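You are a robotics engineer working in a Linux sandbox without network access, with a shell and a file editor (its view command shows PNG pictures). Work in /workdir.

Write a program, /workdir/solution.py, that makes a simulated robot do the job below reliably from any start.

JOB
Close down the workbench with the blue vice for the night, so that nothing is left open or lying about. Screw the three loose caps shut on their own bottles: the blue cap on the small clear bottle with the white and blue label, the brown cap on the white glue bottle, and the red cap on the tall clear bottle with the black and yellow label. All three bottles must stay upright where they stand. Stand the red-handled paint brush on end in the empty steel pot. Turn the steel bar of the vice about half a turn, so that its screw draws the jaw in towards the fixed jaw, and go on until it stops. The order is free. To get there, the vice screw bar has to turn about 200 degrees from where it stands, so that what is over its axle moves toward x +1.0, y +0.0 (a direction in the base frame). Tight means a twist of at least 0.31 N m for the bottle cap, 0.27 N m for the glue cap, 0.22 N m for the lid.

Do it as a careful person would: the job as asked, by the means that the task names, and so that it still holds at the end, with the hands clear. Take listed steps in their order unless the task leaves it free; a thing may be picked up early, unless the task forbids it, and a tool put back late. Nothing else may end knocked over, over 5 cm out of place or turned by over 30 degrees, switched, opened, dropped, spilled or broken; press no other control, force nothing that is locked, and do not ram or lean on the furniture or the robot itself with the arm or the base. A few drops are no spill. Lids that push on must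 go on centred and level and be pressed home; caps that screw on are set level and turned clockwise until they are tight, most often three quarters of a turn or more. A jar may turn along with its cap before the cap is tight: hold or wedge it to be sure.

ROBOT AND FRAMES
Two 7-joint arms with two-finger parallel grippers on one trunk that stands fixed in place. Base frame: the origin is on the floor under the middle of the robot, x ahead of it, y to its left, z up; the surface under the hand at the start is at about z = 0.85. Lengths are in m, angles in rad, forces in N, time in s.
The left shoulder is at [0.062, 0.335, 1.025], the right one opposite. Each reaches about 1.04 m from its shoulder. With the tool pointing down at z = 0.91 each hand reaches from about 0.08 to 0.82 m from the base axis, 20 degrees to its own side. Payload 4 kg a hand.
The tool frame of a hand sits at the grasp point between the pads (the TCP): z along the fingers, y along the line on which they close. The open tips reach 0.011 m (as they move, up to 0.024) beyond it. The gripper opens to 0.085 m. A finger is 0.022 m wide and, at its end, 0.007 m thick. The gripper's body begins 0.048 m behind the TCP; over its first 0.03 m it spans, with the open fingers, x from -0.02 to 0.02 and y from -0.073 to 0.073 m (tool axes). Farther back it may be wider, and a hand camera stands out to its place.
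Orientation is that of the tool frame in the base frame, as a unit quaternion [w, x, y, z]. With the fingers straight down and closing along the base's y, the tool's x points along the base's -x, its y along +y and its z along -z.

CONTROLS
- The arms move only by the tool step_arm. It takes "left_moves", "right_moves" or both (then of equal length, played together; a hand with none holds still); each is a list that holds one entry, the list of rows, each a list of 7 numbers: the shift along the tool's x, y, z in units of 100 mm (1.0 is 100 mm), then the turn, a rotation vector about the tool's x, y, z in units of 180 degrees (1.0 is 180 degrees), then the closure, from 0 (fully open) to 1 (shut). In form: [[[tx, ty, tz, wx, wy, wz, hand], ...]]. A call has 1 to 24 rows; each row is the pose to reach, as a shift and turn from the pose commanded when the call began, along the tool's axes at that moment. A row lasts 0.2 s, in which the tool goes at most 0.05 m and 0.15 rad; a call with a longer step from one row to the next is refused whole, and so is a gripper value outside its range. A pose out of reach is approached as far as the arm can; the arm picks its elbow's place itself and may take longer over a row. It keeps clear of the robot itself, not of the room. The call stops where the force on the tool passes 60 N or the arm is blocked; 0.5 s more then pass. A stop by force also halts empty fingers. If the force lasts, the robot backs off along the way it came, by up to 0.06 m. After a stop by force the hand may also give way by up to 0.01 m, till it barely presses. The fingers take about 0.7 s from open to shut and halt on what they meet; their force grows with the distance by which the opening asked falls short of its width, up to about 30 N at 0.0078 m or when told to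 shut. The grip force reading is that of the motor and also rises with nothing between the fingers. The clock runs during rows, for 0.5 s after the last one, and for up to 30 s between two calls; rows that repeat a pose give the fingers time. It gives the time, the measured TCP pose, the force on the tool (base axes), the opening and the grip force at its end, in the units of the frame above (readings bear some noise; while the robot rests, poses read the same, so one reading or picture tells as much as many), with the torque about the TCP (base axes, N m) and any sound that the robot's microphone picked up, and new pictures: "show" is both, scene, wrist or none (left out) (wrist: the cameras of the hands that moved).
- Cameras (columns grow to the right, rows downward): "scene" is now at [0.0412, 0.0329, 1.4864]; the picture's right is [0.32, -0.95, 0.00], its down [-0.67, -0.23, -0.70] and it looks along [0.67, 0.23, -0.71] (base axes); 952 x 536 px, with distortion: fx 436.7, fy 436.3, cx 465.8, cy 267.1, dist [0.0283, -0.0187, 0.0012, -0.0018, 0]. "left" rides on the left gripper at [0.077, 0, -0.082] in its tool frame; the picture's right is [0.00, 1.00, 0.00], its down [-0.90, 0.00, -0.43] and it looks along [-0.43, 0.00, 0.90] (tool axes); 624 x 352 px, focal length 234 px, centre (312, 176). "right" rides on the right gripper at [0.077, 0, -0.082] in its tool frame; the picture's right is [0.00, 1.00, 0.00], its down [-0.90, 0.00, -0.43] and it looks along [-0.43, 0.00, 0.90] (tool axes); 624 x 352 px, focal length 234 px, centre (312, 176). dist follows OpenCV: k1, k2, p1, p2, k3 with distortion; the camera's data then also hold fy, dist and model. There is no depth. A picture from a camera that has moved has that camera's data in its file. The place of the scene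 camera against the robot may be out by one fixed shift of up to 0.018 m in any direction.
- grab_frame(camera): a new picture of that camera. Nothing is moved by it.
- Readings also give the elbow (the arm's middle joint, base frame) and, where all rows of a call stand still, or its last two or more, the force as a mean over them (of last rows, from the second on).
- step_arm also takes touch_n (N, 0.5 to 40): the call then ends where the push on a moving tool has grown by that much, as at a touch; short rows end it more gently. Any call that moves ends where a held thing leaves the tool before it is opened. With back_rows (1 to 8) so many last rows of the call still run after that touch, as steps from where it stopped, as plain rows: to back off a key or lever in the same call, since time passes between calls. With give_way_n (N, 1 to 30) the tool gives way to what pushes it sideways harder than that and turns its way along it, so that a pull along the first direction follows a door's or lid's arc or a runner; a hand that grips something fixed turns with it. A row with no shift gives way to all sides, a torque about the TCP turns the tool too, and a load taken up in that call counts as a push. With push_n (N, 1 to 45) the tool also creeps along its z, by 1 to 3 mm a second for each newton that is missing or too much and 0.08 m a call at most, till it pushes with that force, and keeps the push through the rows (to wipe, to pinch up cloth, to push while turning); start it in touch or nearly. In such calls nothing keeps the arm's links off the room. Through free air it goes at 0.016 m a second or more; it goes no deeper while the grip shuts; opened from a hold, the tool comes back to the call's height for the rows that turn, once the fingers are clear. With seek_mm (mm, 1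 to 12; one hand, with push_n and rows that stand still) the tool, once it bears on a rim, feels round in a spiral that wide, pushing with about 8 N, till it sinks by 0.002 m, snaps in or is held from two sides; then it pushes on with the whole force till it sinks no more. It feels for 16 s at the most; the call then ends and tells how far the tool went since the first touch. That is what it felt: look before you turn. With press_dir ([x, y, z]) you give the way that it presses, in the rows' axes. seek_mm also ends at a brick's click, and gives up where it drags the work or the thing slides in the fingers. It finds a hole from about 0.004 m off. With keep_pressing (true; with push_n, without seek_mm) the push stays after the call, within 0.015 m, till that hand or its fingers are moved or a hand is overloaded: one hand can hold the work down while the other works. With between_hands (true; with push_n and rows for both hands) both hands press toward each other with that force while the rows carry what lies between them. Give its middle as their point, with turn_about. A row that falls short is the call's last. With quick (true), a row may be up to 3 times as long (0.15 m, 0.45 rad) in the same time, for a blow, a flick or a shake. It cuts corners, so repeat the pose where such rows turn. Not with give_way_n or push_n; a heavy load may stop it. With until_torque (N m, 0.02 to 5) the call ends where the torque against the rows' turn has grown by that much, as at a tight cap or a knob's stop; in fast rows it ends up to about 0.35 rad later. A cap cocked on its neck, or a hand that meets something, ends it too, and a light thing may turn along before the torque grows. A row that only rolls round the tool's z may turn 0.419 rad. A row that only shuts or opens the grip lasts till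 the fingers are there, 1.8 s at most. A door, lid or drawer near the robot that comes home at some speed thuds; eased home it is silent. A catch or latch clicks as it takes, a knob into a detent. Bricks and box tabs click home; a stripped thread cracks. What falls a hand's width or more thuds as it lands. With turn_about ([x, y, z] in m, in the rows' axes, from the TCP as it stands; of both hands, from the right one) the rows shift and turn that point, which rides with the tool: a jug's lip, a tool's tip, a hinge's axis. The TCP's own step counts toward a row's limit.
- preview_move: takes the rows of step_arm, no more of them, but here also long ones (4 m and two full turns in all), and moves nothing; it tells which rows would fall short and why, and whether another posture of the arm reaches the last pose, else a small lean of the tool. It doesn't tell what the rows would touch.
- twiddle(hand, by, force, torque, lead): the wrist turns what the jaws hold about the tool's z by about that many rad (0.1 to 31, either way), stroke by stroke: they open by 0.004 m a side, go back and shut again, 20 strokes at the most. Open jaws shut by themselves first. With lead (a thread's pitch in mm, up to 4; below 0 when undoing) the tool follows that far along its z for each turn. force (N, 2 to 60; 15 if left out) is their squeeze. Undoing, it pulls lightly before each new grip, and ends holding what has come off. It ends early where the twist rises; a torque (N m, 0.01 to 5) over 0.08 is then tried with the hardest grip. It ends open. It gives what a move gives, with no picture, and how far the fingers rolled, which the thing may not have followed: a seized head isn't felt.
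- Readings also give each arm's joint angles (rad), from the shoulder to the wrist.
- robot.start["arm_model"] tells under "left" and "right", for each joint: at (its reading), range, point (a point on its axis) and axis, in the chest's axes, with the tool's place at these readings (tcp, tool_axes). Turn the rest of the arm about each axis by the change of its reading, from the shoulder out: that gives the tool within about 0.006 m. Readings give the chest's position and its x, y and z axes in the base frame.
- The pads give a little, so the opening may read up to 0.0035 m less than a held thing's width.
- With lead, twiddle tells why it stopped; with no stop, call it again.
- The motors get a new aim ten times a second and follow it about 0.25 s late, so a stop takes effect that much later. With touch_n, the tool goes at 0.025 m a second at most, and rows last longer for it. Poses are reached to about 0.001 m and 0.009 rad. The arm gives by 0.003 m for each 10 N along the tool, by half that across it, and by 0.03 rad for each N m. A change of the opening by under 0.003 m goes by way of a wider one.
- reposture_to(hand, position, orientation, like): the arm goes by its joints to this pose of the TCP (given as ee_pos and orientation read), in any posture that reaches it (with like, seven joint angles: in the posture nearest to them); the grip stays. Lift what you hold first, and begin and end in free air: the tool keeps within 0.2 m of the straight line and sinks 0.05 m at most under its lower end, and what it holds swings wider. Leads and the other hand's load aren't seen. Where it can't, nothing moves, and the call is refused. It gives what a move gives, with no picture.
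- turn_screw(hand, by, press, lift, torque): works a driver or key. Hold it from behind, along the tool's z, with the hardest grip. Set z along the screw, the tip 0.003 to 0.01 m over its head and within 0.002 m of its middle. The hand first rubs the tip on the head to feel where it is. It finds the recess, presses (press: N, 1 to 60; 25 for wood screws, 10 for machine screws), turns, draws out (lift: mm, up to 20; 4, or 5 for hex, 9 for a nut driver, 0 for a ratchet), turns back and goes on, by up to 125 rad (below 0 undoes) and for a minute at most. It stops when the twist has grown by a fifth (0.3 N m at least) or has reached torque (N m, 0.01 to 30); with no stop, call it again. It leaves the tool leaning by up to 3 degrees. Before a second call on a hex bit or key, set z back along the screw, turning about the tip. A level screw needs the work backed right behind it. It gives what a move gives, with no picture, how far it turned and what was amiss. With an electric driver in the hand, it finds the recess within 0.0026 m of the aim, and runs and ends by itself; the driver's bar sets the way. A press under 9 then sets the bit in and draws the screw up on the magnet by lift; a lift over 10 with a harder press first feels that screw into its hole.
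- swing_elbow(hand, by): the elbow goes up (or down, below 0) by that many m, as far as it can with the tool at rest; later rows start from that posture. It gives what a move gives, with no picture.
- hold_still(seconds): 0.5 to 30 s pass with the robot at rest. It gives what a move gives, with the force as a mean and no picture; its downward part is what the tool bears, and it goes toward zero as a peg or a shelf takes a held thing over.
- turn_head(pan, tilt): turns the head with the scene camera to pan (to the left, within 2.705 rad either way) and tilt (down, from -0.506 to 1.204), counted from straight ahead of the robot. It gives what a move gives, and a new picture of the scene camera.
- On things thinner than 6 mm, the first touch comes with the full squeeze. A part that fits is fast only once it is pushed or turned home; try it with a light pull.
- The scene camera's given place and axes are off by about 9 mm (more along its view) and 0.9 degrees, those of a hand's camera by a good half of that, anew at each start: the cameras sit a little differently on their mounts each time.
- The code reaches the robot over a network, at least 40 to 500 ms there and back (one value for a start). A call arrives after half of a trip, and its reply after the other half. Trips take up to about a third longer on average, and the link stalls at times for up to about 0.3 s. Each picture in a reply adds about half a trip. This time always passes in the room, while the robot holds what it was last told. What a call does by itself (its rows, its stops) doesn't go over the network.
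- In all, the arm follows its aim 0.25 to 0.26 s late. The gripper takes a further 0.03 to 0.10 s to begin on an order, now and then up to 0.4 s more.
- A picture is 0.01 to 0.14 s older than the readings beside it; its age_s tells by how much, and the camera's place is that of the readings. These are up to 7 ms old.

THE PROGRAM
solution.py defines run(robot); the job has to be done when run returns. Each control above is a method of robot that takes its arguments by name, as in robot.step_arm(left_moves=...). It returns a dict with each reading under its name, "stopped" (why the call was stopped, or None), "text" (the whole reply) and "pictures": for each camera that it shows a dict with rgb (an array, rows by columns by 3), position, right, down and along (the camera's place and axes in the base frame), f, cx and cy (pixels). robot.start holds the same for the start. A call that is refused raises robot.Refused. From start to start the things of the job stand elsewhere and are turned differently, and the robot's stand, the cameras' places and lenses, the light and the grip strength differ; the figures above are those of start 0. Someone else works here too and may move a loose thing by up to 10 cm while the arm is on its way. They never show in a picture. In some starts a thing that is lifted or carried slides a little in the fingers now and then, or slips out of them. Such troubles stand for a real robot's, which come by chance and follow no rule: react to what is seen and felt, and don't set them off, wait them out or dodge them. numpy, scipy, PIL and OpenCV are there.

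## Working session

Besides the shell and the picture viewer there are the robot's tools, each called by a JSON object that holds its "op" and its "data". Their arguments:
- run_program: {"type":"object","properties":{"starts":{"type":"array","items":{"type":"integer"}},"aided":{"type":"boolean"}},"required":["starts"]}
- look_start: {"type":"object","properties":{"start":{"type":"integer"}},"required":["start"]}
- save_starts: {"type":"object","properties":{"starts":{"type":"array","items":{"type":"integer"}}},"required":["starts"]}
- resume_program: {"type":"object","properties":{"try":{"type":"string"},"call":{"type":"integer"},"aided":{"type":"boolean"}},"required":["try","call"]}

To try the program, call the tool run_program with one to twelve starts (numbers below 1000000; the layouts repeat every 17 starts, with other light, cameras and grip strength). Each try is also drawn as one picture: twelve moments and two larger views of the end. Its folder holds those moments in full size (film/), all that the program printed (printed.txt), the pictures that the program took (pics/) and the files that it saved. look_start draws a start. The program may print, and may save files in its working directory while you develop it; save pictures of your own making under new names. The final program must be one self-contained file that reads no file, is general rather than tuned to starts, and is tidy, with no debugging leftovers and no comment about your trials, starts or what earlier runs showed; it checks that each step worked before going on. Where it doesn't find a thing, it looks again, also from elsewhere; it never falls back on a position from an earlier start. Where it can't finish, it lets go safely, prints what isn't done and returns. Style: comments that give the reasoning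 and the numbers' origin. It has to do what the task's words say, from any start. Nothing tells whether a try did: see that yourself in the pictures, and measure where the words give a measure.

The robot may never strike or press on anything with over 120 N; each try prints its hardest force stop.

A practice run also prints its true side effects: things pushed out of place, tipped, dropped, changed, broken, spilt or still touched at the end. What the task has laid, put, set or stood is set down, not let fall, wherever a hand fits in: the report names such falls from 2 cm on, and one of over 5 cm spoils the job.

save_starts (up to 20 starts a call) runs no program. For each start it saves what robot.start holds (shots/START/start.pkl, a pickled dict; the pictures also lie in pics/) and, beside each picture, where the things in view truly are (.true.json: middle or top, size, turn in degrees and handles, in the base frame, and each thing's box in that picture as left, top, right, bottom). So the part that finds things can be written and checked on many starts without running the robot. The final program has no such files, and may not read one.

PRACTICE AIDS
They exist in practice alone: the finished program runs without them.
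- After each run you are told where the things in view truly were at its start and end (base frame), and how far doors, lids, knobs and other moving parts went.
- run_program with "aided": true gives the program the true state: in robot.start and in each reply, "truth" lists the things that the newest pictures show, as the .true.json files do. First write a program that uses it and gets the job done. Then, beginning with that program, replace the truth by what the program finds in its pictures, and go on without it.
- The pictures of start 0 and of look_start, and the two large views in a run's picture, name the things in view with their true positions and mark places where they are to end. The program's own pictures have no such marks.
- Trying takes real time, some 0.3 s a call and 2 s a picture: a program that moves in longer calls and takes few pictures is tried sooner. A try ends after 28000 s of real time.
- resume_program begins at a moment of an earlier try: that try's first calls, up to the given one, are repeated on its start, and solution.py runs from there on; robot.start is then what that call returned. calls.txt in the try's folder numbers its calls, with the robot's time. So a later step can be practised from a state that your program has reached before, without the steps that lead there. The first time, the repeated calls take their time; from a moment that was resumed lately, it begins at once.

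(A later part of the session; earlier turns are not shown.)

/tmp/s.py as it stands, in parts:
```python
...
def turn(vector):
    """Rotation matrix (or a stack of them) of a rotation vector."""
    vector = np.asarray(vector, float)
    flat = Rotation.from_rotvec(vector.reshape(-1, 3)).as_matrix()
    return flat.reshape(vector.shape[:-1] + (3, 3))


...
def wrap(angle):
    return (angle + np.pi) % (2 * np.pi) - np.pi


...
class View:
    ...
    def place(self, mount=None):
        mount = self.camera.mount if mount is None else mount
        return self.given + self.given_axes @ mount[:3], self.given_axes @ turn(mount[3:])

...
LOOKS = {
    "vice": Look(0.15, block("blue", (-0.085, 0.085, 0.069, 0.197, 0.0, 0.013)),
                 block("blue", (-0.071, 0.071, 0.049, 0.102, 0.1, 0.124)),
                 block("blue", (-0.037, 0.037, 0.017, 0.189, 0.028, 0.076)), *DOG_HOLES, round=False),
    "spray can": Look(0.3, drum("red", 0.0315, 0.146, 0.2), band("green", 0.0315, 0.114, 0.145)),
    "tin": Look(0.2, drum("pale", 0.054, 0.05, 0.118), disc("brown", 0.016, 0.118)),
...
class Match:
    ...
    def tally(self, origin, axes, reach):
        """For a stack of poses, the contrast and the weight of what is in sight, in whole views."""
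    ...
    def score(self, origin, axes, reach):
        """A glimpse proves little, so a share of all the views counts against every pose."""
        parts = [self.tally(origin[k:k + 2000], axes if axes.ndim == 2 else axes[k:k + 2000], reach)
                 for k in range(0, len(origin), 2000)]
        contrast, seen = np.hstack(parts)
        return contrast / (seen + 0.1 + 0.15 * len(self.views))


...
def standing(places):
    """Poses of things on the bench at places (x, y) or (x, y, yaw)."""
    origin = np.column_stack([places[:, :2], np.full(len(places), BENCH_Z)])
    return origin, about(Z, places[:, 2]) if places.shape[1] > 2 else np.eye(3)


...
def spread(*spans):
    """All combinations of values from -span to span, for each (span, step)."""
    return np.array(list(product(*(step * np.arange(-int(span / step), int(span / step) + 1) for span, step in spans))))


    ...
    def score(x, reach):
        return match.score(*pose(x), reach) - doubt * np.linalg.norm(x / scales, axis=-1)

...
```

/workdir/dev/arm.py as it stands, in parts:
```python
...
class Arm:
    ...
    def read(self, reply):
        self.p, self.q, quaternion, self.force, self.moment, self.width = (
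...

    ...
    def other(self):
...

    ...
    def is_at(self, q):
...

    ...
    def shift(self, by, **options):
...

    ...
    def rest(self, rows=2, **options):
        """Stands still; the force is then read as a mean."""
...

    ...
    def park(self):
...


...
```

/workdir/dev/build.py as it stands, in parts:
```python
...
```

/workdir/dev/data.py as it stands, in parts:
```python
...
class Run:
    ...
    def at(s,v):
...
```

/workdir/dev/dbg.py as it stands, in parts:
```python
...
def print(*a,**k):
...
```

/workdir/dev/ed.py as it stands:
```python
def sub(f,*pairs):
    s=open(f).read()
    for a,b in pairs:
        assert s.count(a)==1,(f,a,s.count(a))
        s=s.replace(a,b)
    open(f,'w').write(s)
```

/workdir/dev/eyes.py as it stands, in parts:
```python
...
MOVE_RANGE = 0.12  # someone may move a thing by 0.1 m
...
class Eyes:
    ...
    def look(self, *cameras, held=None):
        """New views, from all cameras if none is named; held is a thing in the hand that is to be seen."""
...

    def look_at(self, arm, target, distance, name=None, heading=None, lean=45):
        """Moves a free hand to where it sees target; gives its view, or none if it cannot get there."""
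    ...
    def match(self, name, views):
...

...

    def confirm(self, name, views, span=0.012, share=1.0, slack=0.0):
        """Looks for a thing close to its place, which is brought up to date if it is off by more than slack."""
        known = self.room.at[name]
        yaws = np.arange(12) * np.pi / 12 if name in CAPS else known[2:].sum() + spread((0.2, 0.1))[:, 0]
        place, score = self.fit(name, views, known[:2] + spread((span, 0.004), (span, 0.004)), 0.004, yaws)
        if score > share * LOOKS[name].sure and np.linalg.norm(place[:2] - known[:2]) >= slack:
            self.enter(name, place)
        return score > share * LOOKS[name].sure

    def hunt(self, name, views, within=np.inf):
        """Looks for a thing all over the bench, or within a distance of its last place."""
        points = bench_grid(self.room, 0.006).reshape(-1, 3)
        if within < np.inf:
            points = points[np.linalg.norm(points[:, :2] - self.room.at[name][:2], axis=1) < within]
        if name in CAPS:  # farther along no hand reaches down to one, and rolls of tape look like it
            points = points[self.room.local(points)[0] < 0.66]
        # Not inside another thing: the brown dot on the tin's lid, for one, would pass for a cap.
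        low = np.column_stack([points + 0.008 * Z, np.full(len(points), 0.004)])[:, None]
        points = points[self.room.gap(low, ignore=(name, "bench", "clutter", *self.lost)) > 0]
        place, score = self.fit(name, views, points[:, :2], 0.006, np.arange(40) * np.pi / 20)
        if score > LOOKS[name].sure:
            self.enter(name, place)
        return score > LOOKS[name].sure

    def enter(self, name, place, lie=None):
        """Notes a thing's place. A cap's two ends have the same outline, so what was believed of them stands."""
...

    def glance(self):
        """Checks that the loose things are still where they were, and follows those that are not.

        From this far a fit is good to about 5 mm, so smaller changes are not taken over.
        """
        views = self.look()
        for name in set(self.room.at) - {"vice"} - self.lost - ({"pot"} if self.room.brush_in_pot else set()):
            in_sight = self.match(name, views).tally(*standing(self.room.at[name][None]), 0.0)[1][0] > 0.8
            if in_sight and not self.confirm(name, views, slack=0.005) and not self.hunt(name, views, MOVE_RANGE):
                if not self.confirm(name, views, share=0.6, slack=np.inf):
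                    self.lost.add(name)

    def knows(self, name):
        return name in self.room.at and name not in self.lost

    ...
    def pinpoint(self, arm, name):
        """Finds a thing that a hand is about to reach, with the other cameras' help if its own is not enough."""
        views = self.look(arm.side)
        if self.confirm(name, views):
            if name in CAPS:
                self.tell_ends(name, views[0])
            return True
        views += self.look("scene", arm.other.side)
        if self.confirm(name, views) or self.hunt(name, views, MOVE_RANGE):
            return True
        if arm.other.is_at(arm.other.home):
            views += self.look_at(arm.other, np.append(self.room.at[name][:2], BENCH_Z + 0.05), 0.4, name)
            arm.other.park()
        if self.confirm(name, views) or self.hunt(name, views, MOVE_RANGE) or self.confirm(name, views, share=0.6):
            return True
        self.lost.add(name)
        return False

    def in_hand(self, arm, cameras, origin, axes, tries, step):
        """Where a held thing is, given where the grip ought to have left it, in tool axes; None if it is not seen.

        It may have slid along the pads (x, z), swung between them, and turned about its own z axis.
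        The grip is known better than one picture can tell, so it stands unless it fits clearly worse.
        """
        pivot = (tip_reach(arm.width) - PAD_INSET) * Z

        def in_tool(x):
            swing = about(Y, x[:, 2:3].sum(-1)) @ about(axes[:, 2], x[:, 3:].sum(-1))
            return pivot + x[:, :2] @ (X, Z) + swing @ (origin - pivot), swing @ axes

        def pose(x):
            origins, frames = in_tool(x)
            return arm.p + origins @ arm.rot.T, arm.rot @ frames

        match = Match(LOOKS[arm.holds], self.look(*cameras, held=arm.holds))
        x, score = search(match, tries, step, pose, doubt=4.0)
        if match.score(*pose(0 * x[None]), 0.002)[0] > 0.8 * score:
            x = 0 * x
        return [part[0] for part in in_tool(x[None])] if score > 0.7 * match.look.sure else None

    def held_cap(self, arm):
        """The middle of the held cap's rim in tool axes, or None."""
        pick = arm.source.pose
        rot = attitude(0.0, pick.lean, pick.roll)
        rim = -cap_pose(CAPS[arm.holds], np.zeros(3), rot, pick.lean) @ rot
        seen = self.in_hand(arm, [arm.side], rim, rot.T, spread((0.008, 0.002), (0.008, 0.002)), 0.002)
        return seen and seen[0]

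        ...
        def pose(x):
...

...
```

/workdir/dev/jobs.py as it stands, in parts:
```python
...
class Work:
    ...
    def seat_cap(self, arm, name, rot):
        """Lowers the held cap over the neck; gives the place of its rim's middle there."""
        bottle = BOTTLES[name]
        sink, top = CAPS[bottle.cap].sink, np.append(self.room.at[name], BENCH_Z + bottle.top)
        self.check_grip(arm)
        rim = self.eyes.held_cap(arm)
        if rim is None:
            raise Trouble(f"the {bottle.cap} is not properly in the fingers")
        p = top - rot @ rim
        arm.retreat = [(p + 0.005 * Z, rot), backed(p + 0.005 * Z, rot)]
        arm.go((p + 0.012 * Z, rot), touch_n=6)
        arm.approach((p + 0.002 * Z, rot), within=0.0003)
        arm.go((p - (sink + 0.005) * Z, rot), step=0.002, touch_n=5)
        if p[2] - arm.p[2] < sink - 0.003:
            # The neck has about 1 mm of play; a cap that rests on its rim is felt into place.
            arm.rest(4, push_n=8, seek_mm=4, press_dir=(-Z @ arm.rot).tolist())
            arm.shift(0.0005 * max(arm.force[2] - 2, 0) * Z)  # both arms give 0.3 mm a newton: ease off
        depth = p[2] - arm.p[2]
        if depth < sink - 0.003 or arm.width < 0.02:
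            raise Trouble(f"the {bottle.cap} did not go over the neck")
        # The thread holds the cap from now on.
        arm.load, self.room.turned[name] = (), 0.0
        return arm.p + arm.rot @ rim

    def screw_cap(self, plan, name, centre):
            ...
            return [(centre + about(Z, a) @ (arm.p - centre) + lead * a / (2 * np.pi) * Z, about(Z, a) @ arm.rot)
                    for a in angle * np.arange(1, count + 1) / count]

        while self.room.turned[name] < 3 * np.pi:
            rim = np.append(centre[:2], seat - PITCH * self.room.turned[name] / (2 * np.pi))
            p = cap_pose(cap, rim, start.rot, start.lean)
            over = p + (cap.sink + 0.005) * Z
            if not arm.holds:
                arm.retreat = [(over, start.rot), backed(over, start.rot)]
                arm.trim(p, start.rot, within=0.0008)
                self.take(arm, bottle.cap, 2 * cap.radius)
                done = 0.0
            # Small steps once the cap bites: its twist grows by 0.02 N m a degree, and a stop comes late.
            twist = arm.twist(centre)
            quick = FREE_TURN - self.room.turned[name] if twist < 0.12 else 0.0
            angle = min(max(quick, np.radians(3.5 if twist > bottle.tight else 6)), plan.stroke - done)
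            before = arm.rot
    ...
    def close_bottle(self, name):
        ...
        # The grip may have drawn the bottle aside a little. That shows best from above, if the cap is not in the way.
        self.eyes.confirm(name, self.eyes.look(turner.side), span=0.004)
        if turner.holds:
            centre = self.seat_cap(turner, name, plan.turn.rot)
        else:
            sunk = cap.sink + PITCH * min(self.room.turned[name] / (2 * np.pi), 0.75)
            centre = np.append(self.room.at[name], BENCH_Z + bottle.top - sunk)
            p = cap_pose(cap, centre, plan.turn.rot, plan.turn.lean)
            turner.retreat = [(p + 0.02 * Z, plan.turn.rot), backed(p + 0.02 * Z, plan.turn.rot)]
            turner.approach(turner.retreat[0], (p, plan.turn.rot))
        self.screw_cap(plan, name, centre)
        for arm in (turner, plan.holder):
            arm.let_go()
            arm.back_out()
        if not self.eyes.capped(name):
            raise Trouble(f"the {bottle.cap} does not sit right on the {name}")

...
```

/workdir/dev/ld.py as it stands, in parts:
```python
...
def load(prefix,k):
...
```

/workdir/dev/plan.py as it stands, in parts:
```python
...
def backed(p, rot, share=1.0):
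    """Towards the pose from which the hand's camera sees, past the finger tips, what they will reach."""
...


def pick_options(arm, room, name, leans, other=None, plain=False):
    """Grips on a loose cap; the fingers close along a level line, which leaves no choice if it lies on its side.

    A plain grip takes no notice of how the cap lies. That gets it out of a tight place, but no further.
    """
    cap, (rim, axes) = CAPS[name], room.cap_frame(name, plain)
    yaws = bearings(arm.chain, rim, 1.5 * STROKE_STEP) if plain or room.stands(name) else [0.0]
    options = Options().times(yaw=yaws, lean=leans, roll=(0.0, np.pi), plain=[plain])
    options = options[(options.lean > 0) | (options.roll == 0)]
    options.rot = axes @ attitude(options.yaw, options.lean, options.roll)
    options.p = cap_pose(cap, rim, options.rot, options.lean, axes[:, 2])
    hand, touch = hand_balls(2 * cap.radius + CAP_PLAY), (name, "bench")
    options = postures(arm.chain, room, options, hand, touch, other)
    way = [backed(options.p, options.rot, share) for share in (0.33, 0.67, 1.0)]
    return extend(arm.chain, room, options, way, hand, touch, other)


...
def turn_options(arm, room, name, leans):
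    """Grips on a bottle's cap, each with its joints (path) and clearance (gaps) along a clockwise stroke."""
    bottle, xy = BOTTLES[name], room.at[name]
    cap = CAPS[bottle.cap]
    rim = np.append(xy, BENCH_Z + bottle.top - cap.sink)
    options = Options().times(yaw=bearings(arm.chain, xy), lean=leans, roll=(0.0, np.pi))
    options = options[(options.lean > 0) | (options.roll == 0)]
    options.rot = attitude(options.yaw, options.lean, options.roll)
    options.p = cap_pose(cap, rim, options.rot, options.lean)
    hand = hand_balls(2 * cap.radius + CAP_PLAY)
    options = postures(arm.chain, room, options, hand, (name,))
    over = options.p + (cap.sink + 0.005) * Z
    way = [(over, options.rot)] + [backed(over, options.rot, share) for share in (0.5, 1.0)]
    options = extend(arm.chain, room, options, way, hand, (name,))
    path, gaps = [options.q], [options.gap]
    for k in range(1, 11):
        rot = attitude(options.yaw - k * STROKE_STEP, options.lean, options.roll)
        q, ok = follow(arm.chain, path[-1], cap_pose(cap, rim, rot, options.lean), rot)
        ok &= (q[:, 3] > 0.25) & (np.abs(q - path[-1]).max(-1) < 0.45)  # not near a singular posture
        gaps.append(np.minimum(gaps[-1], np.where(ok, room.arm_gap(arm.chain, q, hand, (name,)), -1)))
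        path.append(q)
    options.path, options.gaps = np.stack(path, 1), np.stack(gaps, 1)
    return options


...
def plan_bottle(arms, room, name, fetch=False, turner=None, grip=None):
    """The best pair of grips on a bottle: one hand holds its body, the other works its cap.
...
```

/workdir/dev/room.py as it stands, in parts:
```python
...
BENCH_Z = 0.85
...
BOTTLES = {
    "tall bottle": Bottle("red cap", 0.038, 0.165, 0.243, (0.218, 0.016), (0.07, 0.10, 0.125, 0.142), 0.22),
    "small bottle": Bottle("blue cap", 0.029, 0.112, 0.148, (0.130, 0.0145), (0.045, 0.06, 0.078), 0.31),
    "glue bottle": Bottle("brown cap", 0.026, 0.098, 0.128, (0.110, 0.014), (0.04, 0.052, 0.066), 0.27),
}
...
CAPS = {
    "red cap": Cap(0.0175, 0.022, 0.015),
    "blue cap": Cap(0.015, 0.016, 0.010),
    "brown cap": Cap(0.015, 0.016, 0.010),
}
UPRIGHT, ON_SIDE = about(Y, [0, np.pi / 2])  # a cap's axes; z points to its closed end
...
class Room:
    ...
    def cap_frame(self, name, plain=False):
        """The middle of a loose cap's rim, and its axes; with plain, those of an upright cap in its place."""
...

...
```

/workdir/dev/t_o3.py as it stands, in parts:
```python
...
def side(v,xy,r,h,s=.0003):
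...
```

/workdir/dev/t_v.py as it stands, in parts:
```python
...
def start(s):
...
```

```bash
cd /workdir/dev; python3 - <<'E'
from ed import sub
s=open('eyes.py').read()
a=s.index('    def glance'); b=s.index('    def knows')
s=s[:a]+'''    def absent(self, name, views):
        """Whether a thing's place is in sight, and empty. A hidden place proves nothing."""
        origin, axes = self.room.cap_frame(name) if name in CAPS else standing(self.room.at[name][None])
        contrast, seen = self.match(name, views).tally(np.atleast_2d(origin), axes, 0.004)
        return seen[0] > 0.7 and contrast[0] / seen[0] < 0.7 * LOOKS[name].sure

    def follow(self, name, views, slack=0.005):
        """Looks for a thing where it was, then round about; from afar a fit is good to about 5 mm.

        While its old place may still hold it, only a very good likeness elsewhere counts.
        """
        return (self.confirm(name, views, slack=slack)
                or self.hunt(name, views, MOVE_RANGE, 1.0 if self.absent(name, views) else 1.6))

    def glance(self):
        """Checks that the loose things are still where they were, and follows those that are not."""
        views = self.look()
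        for name in set(self.room.at) - {"vice"} - self.lost - ({"pot"} if self.room.brush_in_pot else set()):
            if self.absent(name, views) and not self.follow(name, views):
                self.lost.add(name)

'''+s[b:]
a=s.index('        views += self.look("scene", arm.other.side)'); b=s.index('    def in_hand')
s=s[:a]+'''        views += self.look("scene", arm.other.side)
        if self.follow(name, views):
            return True
        if arm.other.is_at(arm.other.home):
            views += self.look_at(arm.other, np.append(self.room.at[name][:2], BENCH_Z + 0.05), 0.4, name)
            arm.other.park()
            if self.follow(name, views, slack=0.0):
                return True
        if self.absent(name, views):
            self.lost.add(name)
        return self.knows(name)

'''+s[b:]
open('eyes.py','w').write(s)
sub('eyes.py',
('def confirm(self, name, views, span=0.012, share=1.0, slack=0.0):','def confirm(self, name, views, span=0.012, slack=0.0):'),
('''        if score > share * LOOKS[name].sure and np.linalg.norm(place[:2] - known[:2]) >= slack:
            self.enter(name, place)
        return score > share * LOOKS[name].sure
''','''        if score > LOOKS[name].sure and np.linalg.norm(place[:2] - known[:2]) >= slack:
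            self.enter(name, place)
        return score > LOOKS[name].sure
'''),
('def hunt(self, name, views, within=np.inf):','def hunt(self, name, views, within=np.inf, strict=1.0):'),
('''        if score > LOOKS[name].sure:
            self.enter(name, place)
        return score > LOOKS[name].sure

    def enter''','''        if score > strict * LOOKS[name].sure:
            self.enter(name, place)
        return score > strict * LOOKS[name].sure

    def enter'''),
('''    def in_hand(self, arm, cameras, origin, axes, tries, step):''','''    def in_hand(self, arm, cameras, origin, axes, tries, step, convincing=0.0):'''),
('''        The grip is known better than one picture can tell, so it stands unless it fits clearly worse.
''','''        The grip is known better than one picture can tell, so it stands unless it fits clearly worse
        than some other place, and that one scores at least convincing.
'''),
('''        if match.score(*pose(0 * x[None]), 0.002)[0] > 0.8 * score:''','''        if score < convincing or match.score(*pose(0 * x[None]), 0.002)[0] > 0.8 * score:'''),
('''        seen = self.in_hand(arm, [arm.side], rim, rot.T, spread((0.008, 0.002), (0.008, 0.002)), 0.002)
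''','''        # In front of something of its own colour, such as the vice, a cap's outline is only half there.
        seen = self.in_hand(arm, [arm.side], rim, rot.T, spread((0.008, 0.002), (0.008, 0.002)), 0.002, convincing=0.55)
'''))
sub('plan.py',
('''def pick_options(''','''def waiting(p, rot, share=1.0):
    """The same for a hand with a cap: if its camera is on top it also stands off level, or the cap hides the bottle."""
    return backed(p - share * 0.11 * (rot[..., 2, :1] > 0) * rot[..., 2] * (1, 1, 0), rot, share)


def pick_options('''),
('''[backed(over, options.rot, share) for share in (0.5, 1.0)]''','''[waiting(over, options.rot, share) for share in (0.3, 0.65, 1.0)]'''))
sub('jobs.py',
('''arm.retreat = [(p + 0.005 * Z, rot), backed(p + 0.005 * Z, rot)]''','''arm.retreat = [(p + 0.005 * Z, rot), waiting(p + 0.005 * Z, rot)]'''),
('''arm.retreat = [(over, start.rot), backed(over, start.rot)]''','''arm.retreat = [(over, start.rot), waiting(over, start.rot)]'''),
('''backed(p + 0.02 * Z, plan.turn.rot)]''','''waiting(p + 0.02 * Z, plan.turn.rot)]'''),
('''        if p[2] - arm.p[2] < sink - 0.003:
            # The neck has about 1 mm of play; a cap that rests on its rim is felt into place.
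            arm.rest(4, push_n=8, seek_mm=4, press_dir=(-Z @ arm.rot).tolist())
            arm.shift(0.0005 * max(arm.force[2] - 2, 0) * Z)  # both arms give 0.3 mm a newton: ease off
        depth = p[2] - arm.p[2]
        if depth < sink - 0.003 or arm.width < 0.02:
''','''        touched = arm.p[2]
        if p[2] - touched < sink - 0.003:
            # The neck has about 1 mm of play; a cap that rests on its rim is felt into place.
            arm.rest(4, push_n=8, seek_mm=5, press_dir=(-Z @ arm.rot).tolist())
            arm.shift(0.0005 * max(arm.force[2] - 2, 0) * Z)  # both arms give 0.3 mm a newton: ease off
        if max(p[2], touched) - arm.p[2] < sink - 0.003 or arm.width < 0.02:
'''))
E
python3 build.py kin room plan arm cam find eyes jobs dbg; grep -n "confirm(" jobs.py eyes.py; cat > t_p4.py <<'E'
from ld import *
import time,sys
dg=lambda a:int(round(np.degrees(wrap(a))))
def desc(b):
    if b is None: return 'NONE'
    return f"{b.score:.1f} {b.turner.side[0]} l{dg(b.turn.lean)} r{dg(b.turn.roll)} st{dg(b.stroke)} g{b.gap*1000:.0f}/{b.hold.gap*1000:.0f}"
for d in sorted(glob.glob('/workdir/runs/01[378]*')):
  run=d.split('/')[-1]; s=load(run,13); s.room.lie=dict.fromkeys(CAPS,UPRIGHT)
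  print(run,*[desc(plan_bottle(s.arms,s.room,n,fetch=True)) for n in BOTTLES],sep=' | ',flush=True)
E
OMP_NUM_THREADS=1 python3 t_p4.py
```

```text
jobs.py:262:        self.eyes.confirm(name, self.eyes.look(turner.side), span=0.004)
eyes.py:122:    def confirm(self, name, views, span=0.012, slack=0.0):
eyes.py:167:        return (self.confirm(name, views, slack=slack)
eyes.py:202:        if self.confirm(name, views):
013_start19 | 8.8 l l28 r0 st100 g33/21 | 8.7 l l28 r-180 st70 g23/31 | 8.8 l l28 r-180 st90 g22/32
013_start22 | 8.4 l l38 r0 st60 g29/21 | 7.0 l l15 r0 st60 g7/13 | 8.6 l l15 r-180 st80 g17/31
017_start20 | 6.9 l l56 r0 st60 g32/15 | 8.7 l l0 r0 st90 g15/22 | 8.8 l l28 r-180 st80 g25/31
017_start23 | 9.0 l l15 r0 st90 g37/21 | 8.5 l l15 r0 st70 g19/26 | 8.0 l l15 r-180 st70 g19/31
017_start26 | 8.9 l l28 r0 st100 g38/21 | 8.1 l l0 r0 st80 g17/17 | 8.4 l l28 r-180 st90 g23/29
018_start102 | 7.9 l l47 r0 st50 g28/21 | 9.0 l l0 r0 st100 g25/22 | 8.5 l l15 r-180 st80 g19/28
018_start103 | 8.2 l l38 r0 st50 g38/21 | 8.5 l l0 r0 st100 g25/16 | 8.2 l l15 r0 st70 g19/16
018_start104 | 8.8 l l28 r0 st100 g33/21 | 8.9 l l0 r0 st90 g27/22 | 8.8 l l28 r-180 st90 g21/32
018_start109 | 8.3 l l28 r-180 st60 g30/21 | 8.5 l l15 r-180 st70 g20/29 | 8.1 l l0 r0 st80 g24/11
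018_start110 | 7.8 l l56 r0 st50 g30/21 | 8.1 r l15 r0 st60 g12/22 | 9.6 r l0 r0 st100 g37/38
018_start112 | 7.3 l l38 r0 st50 g17/13 | 8.7 l l0 r0 st70 g18/22 | 7.1 l l0 r0 st60 g10/9
```

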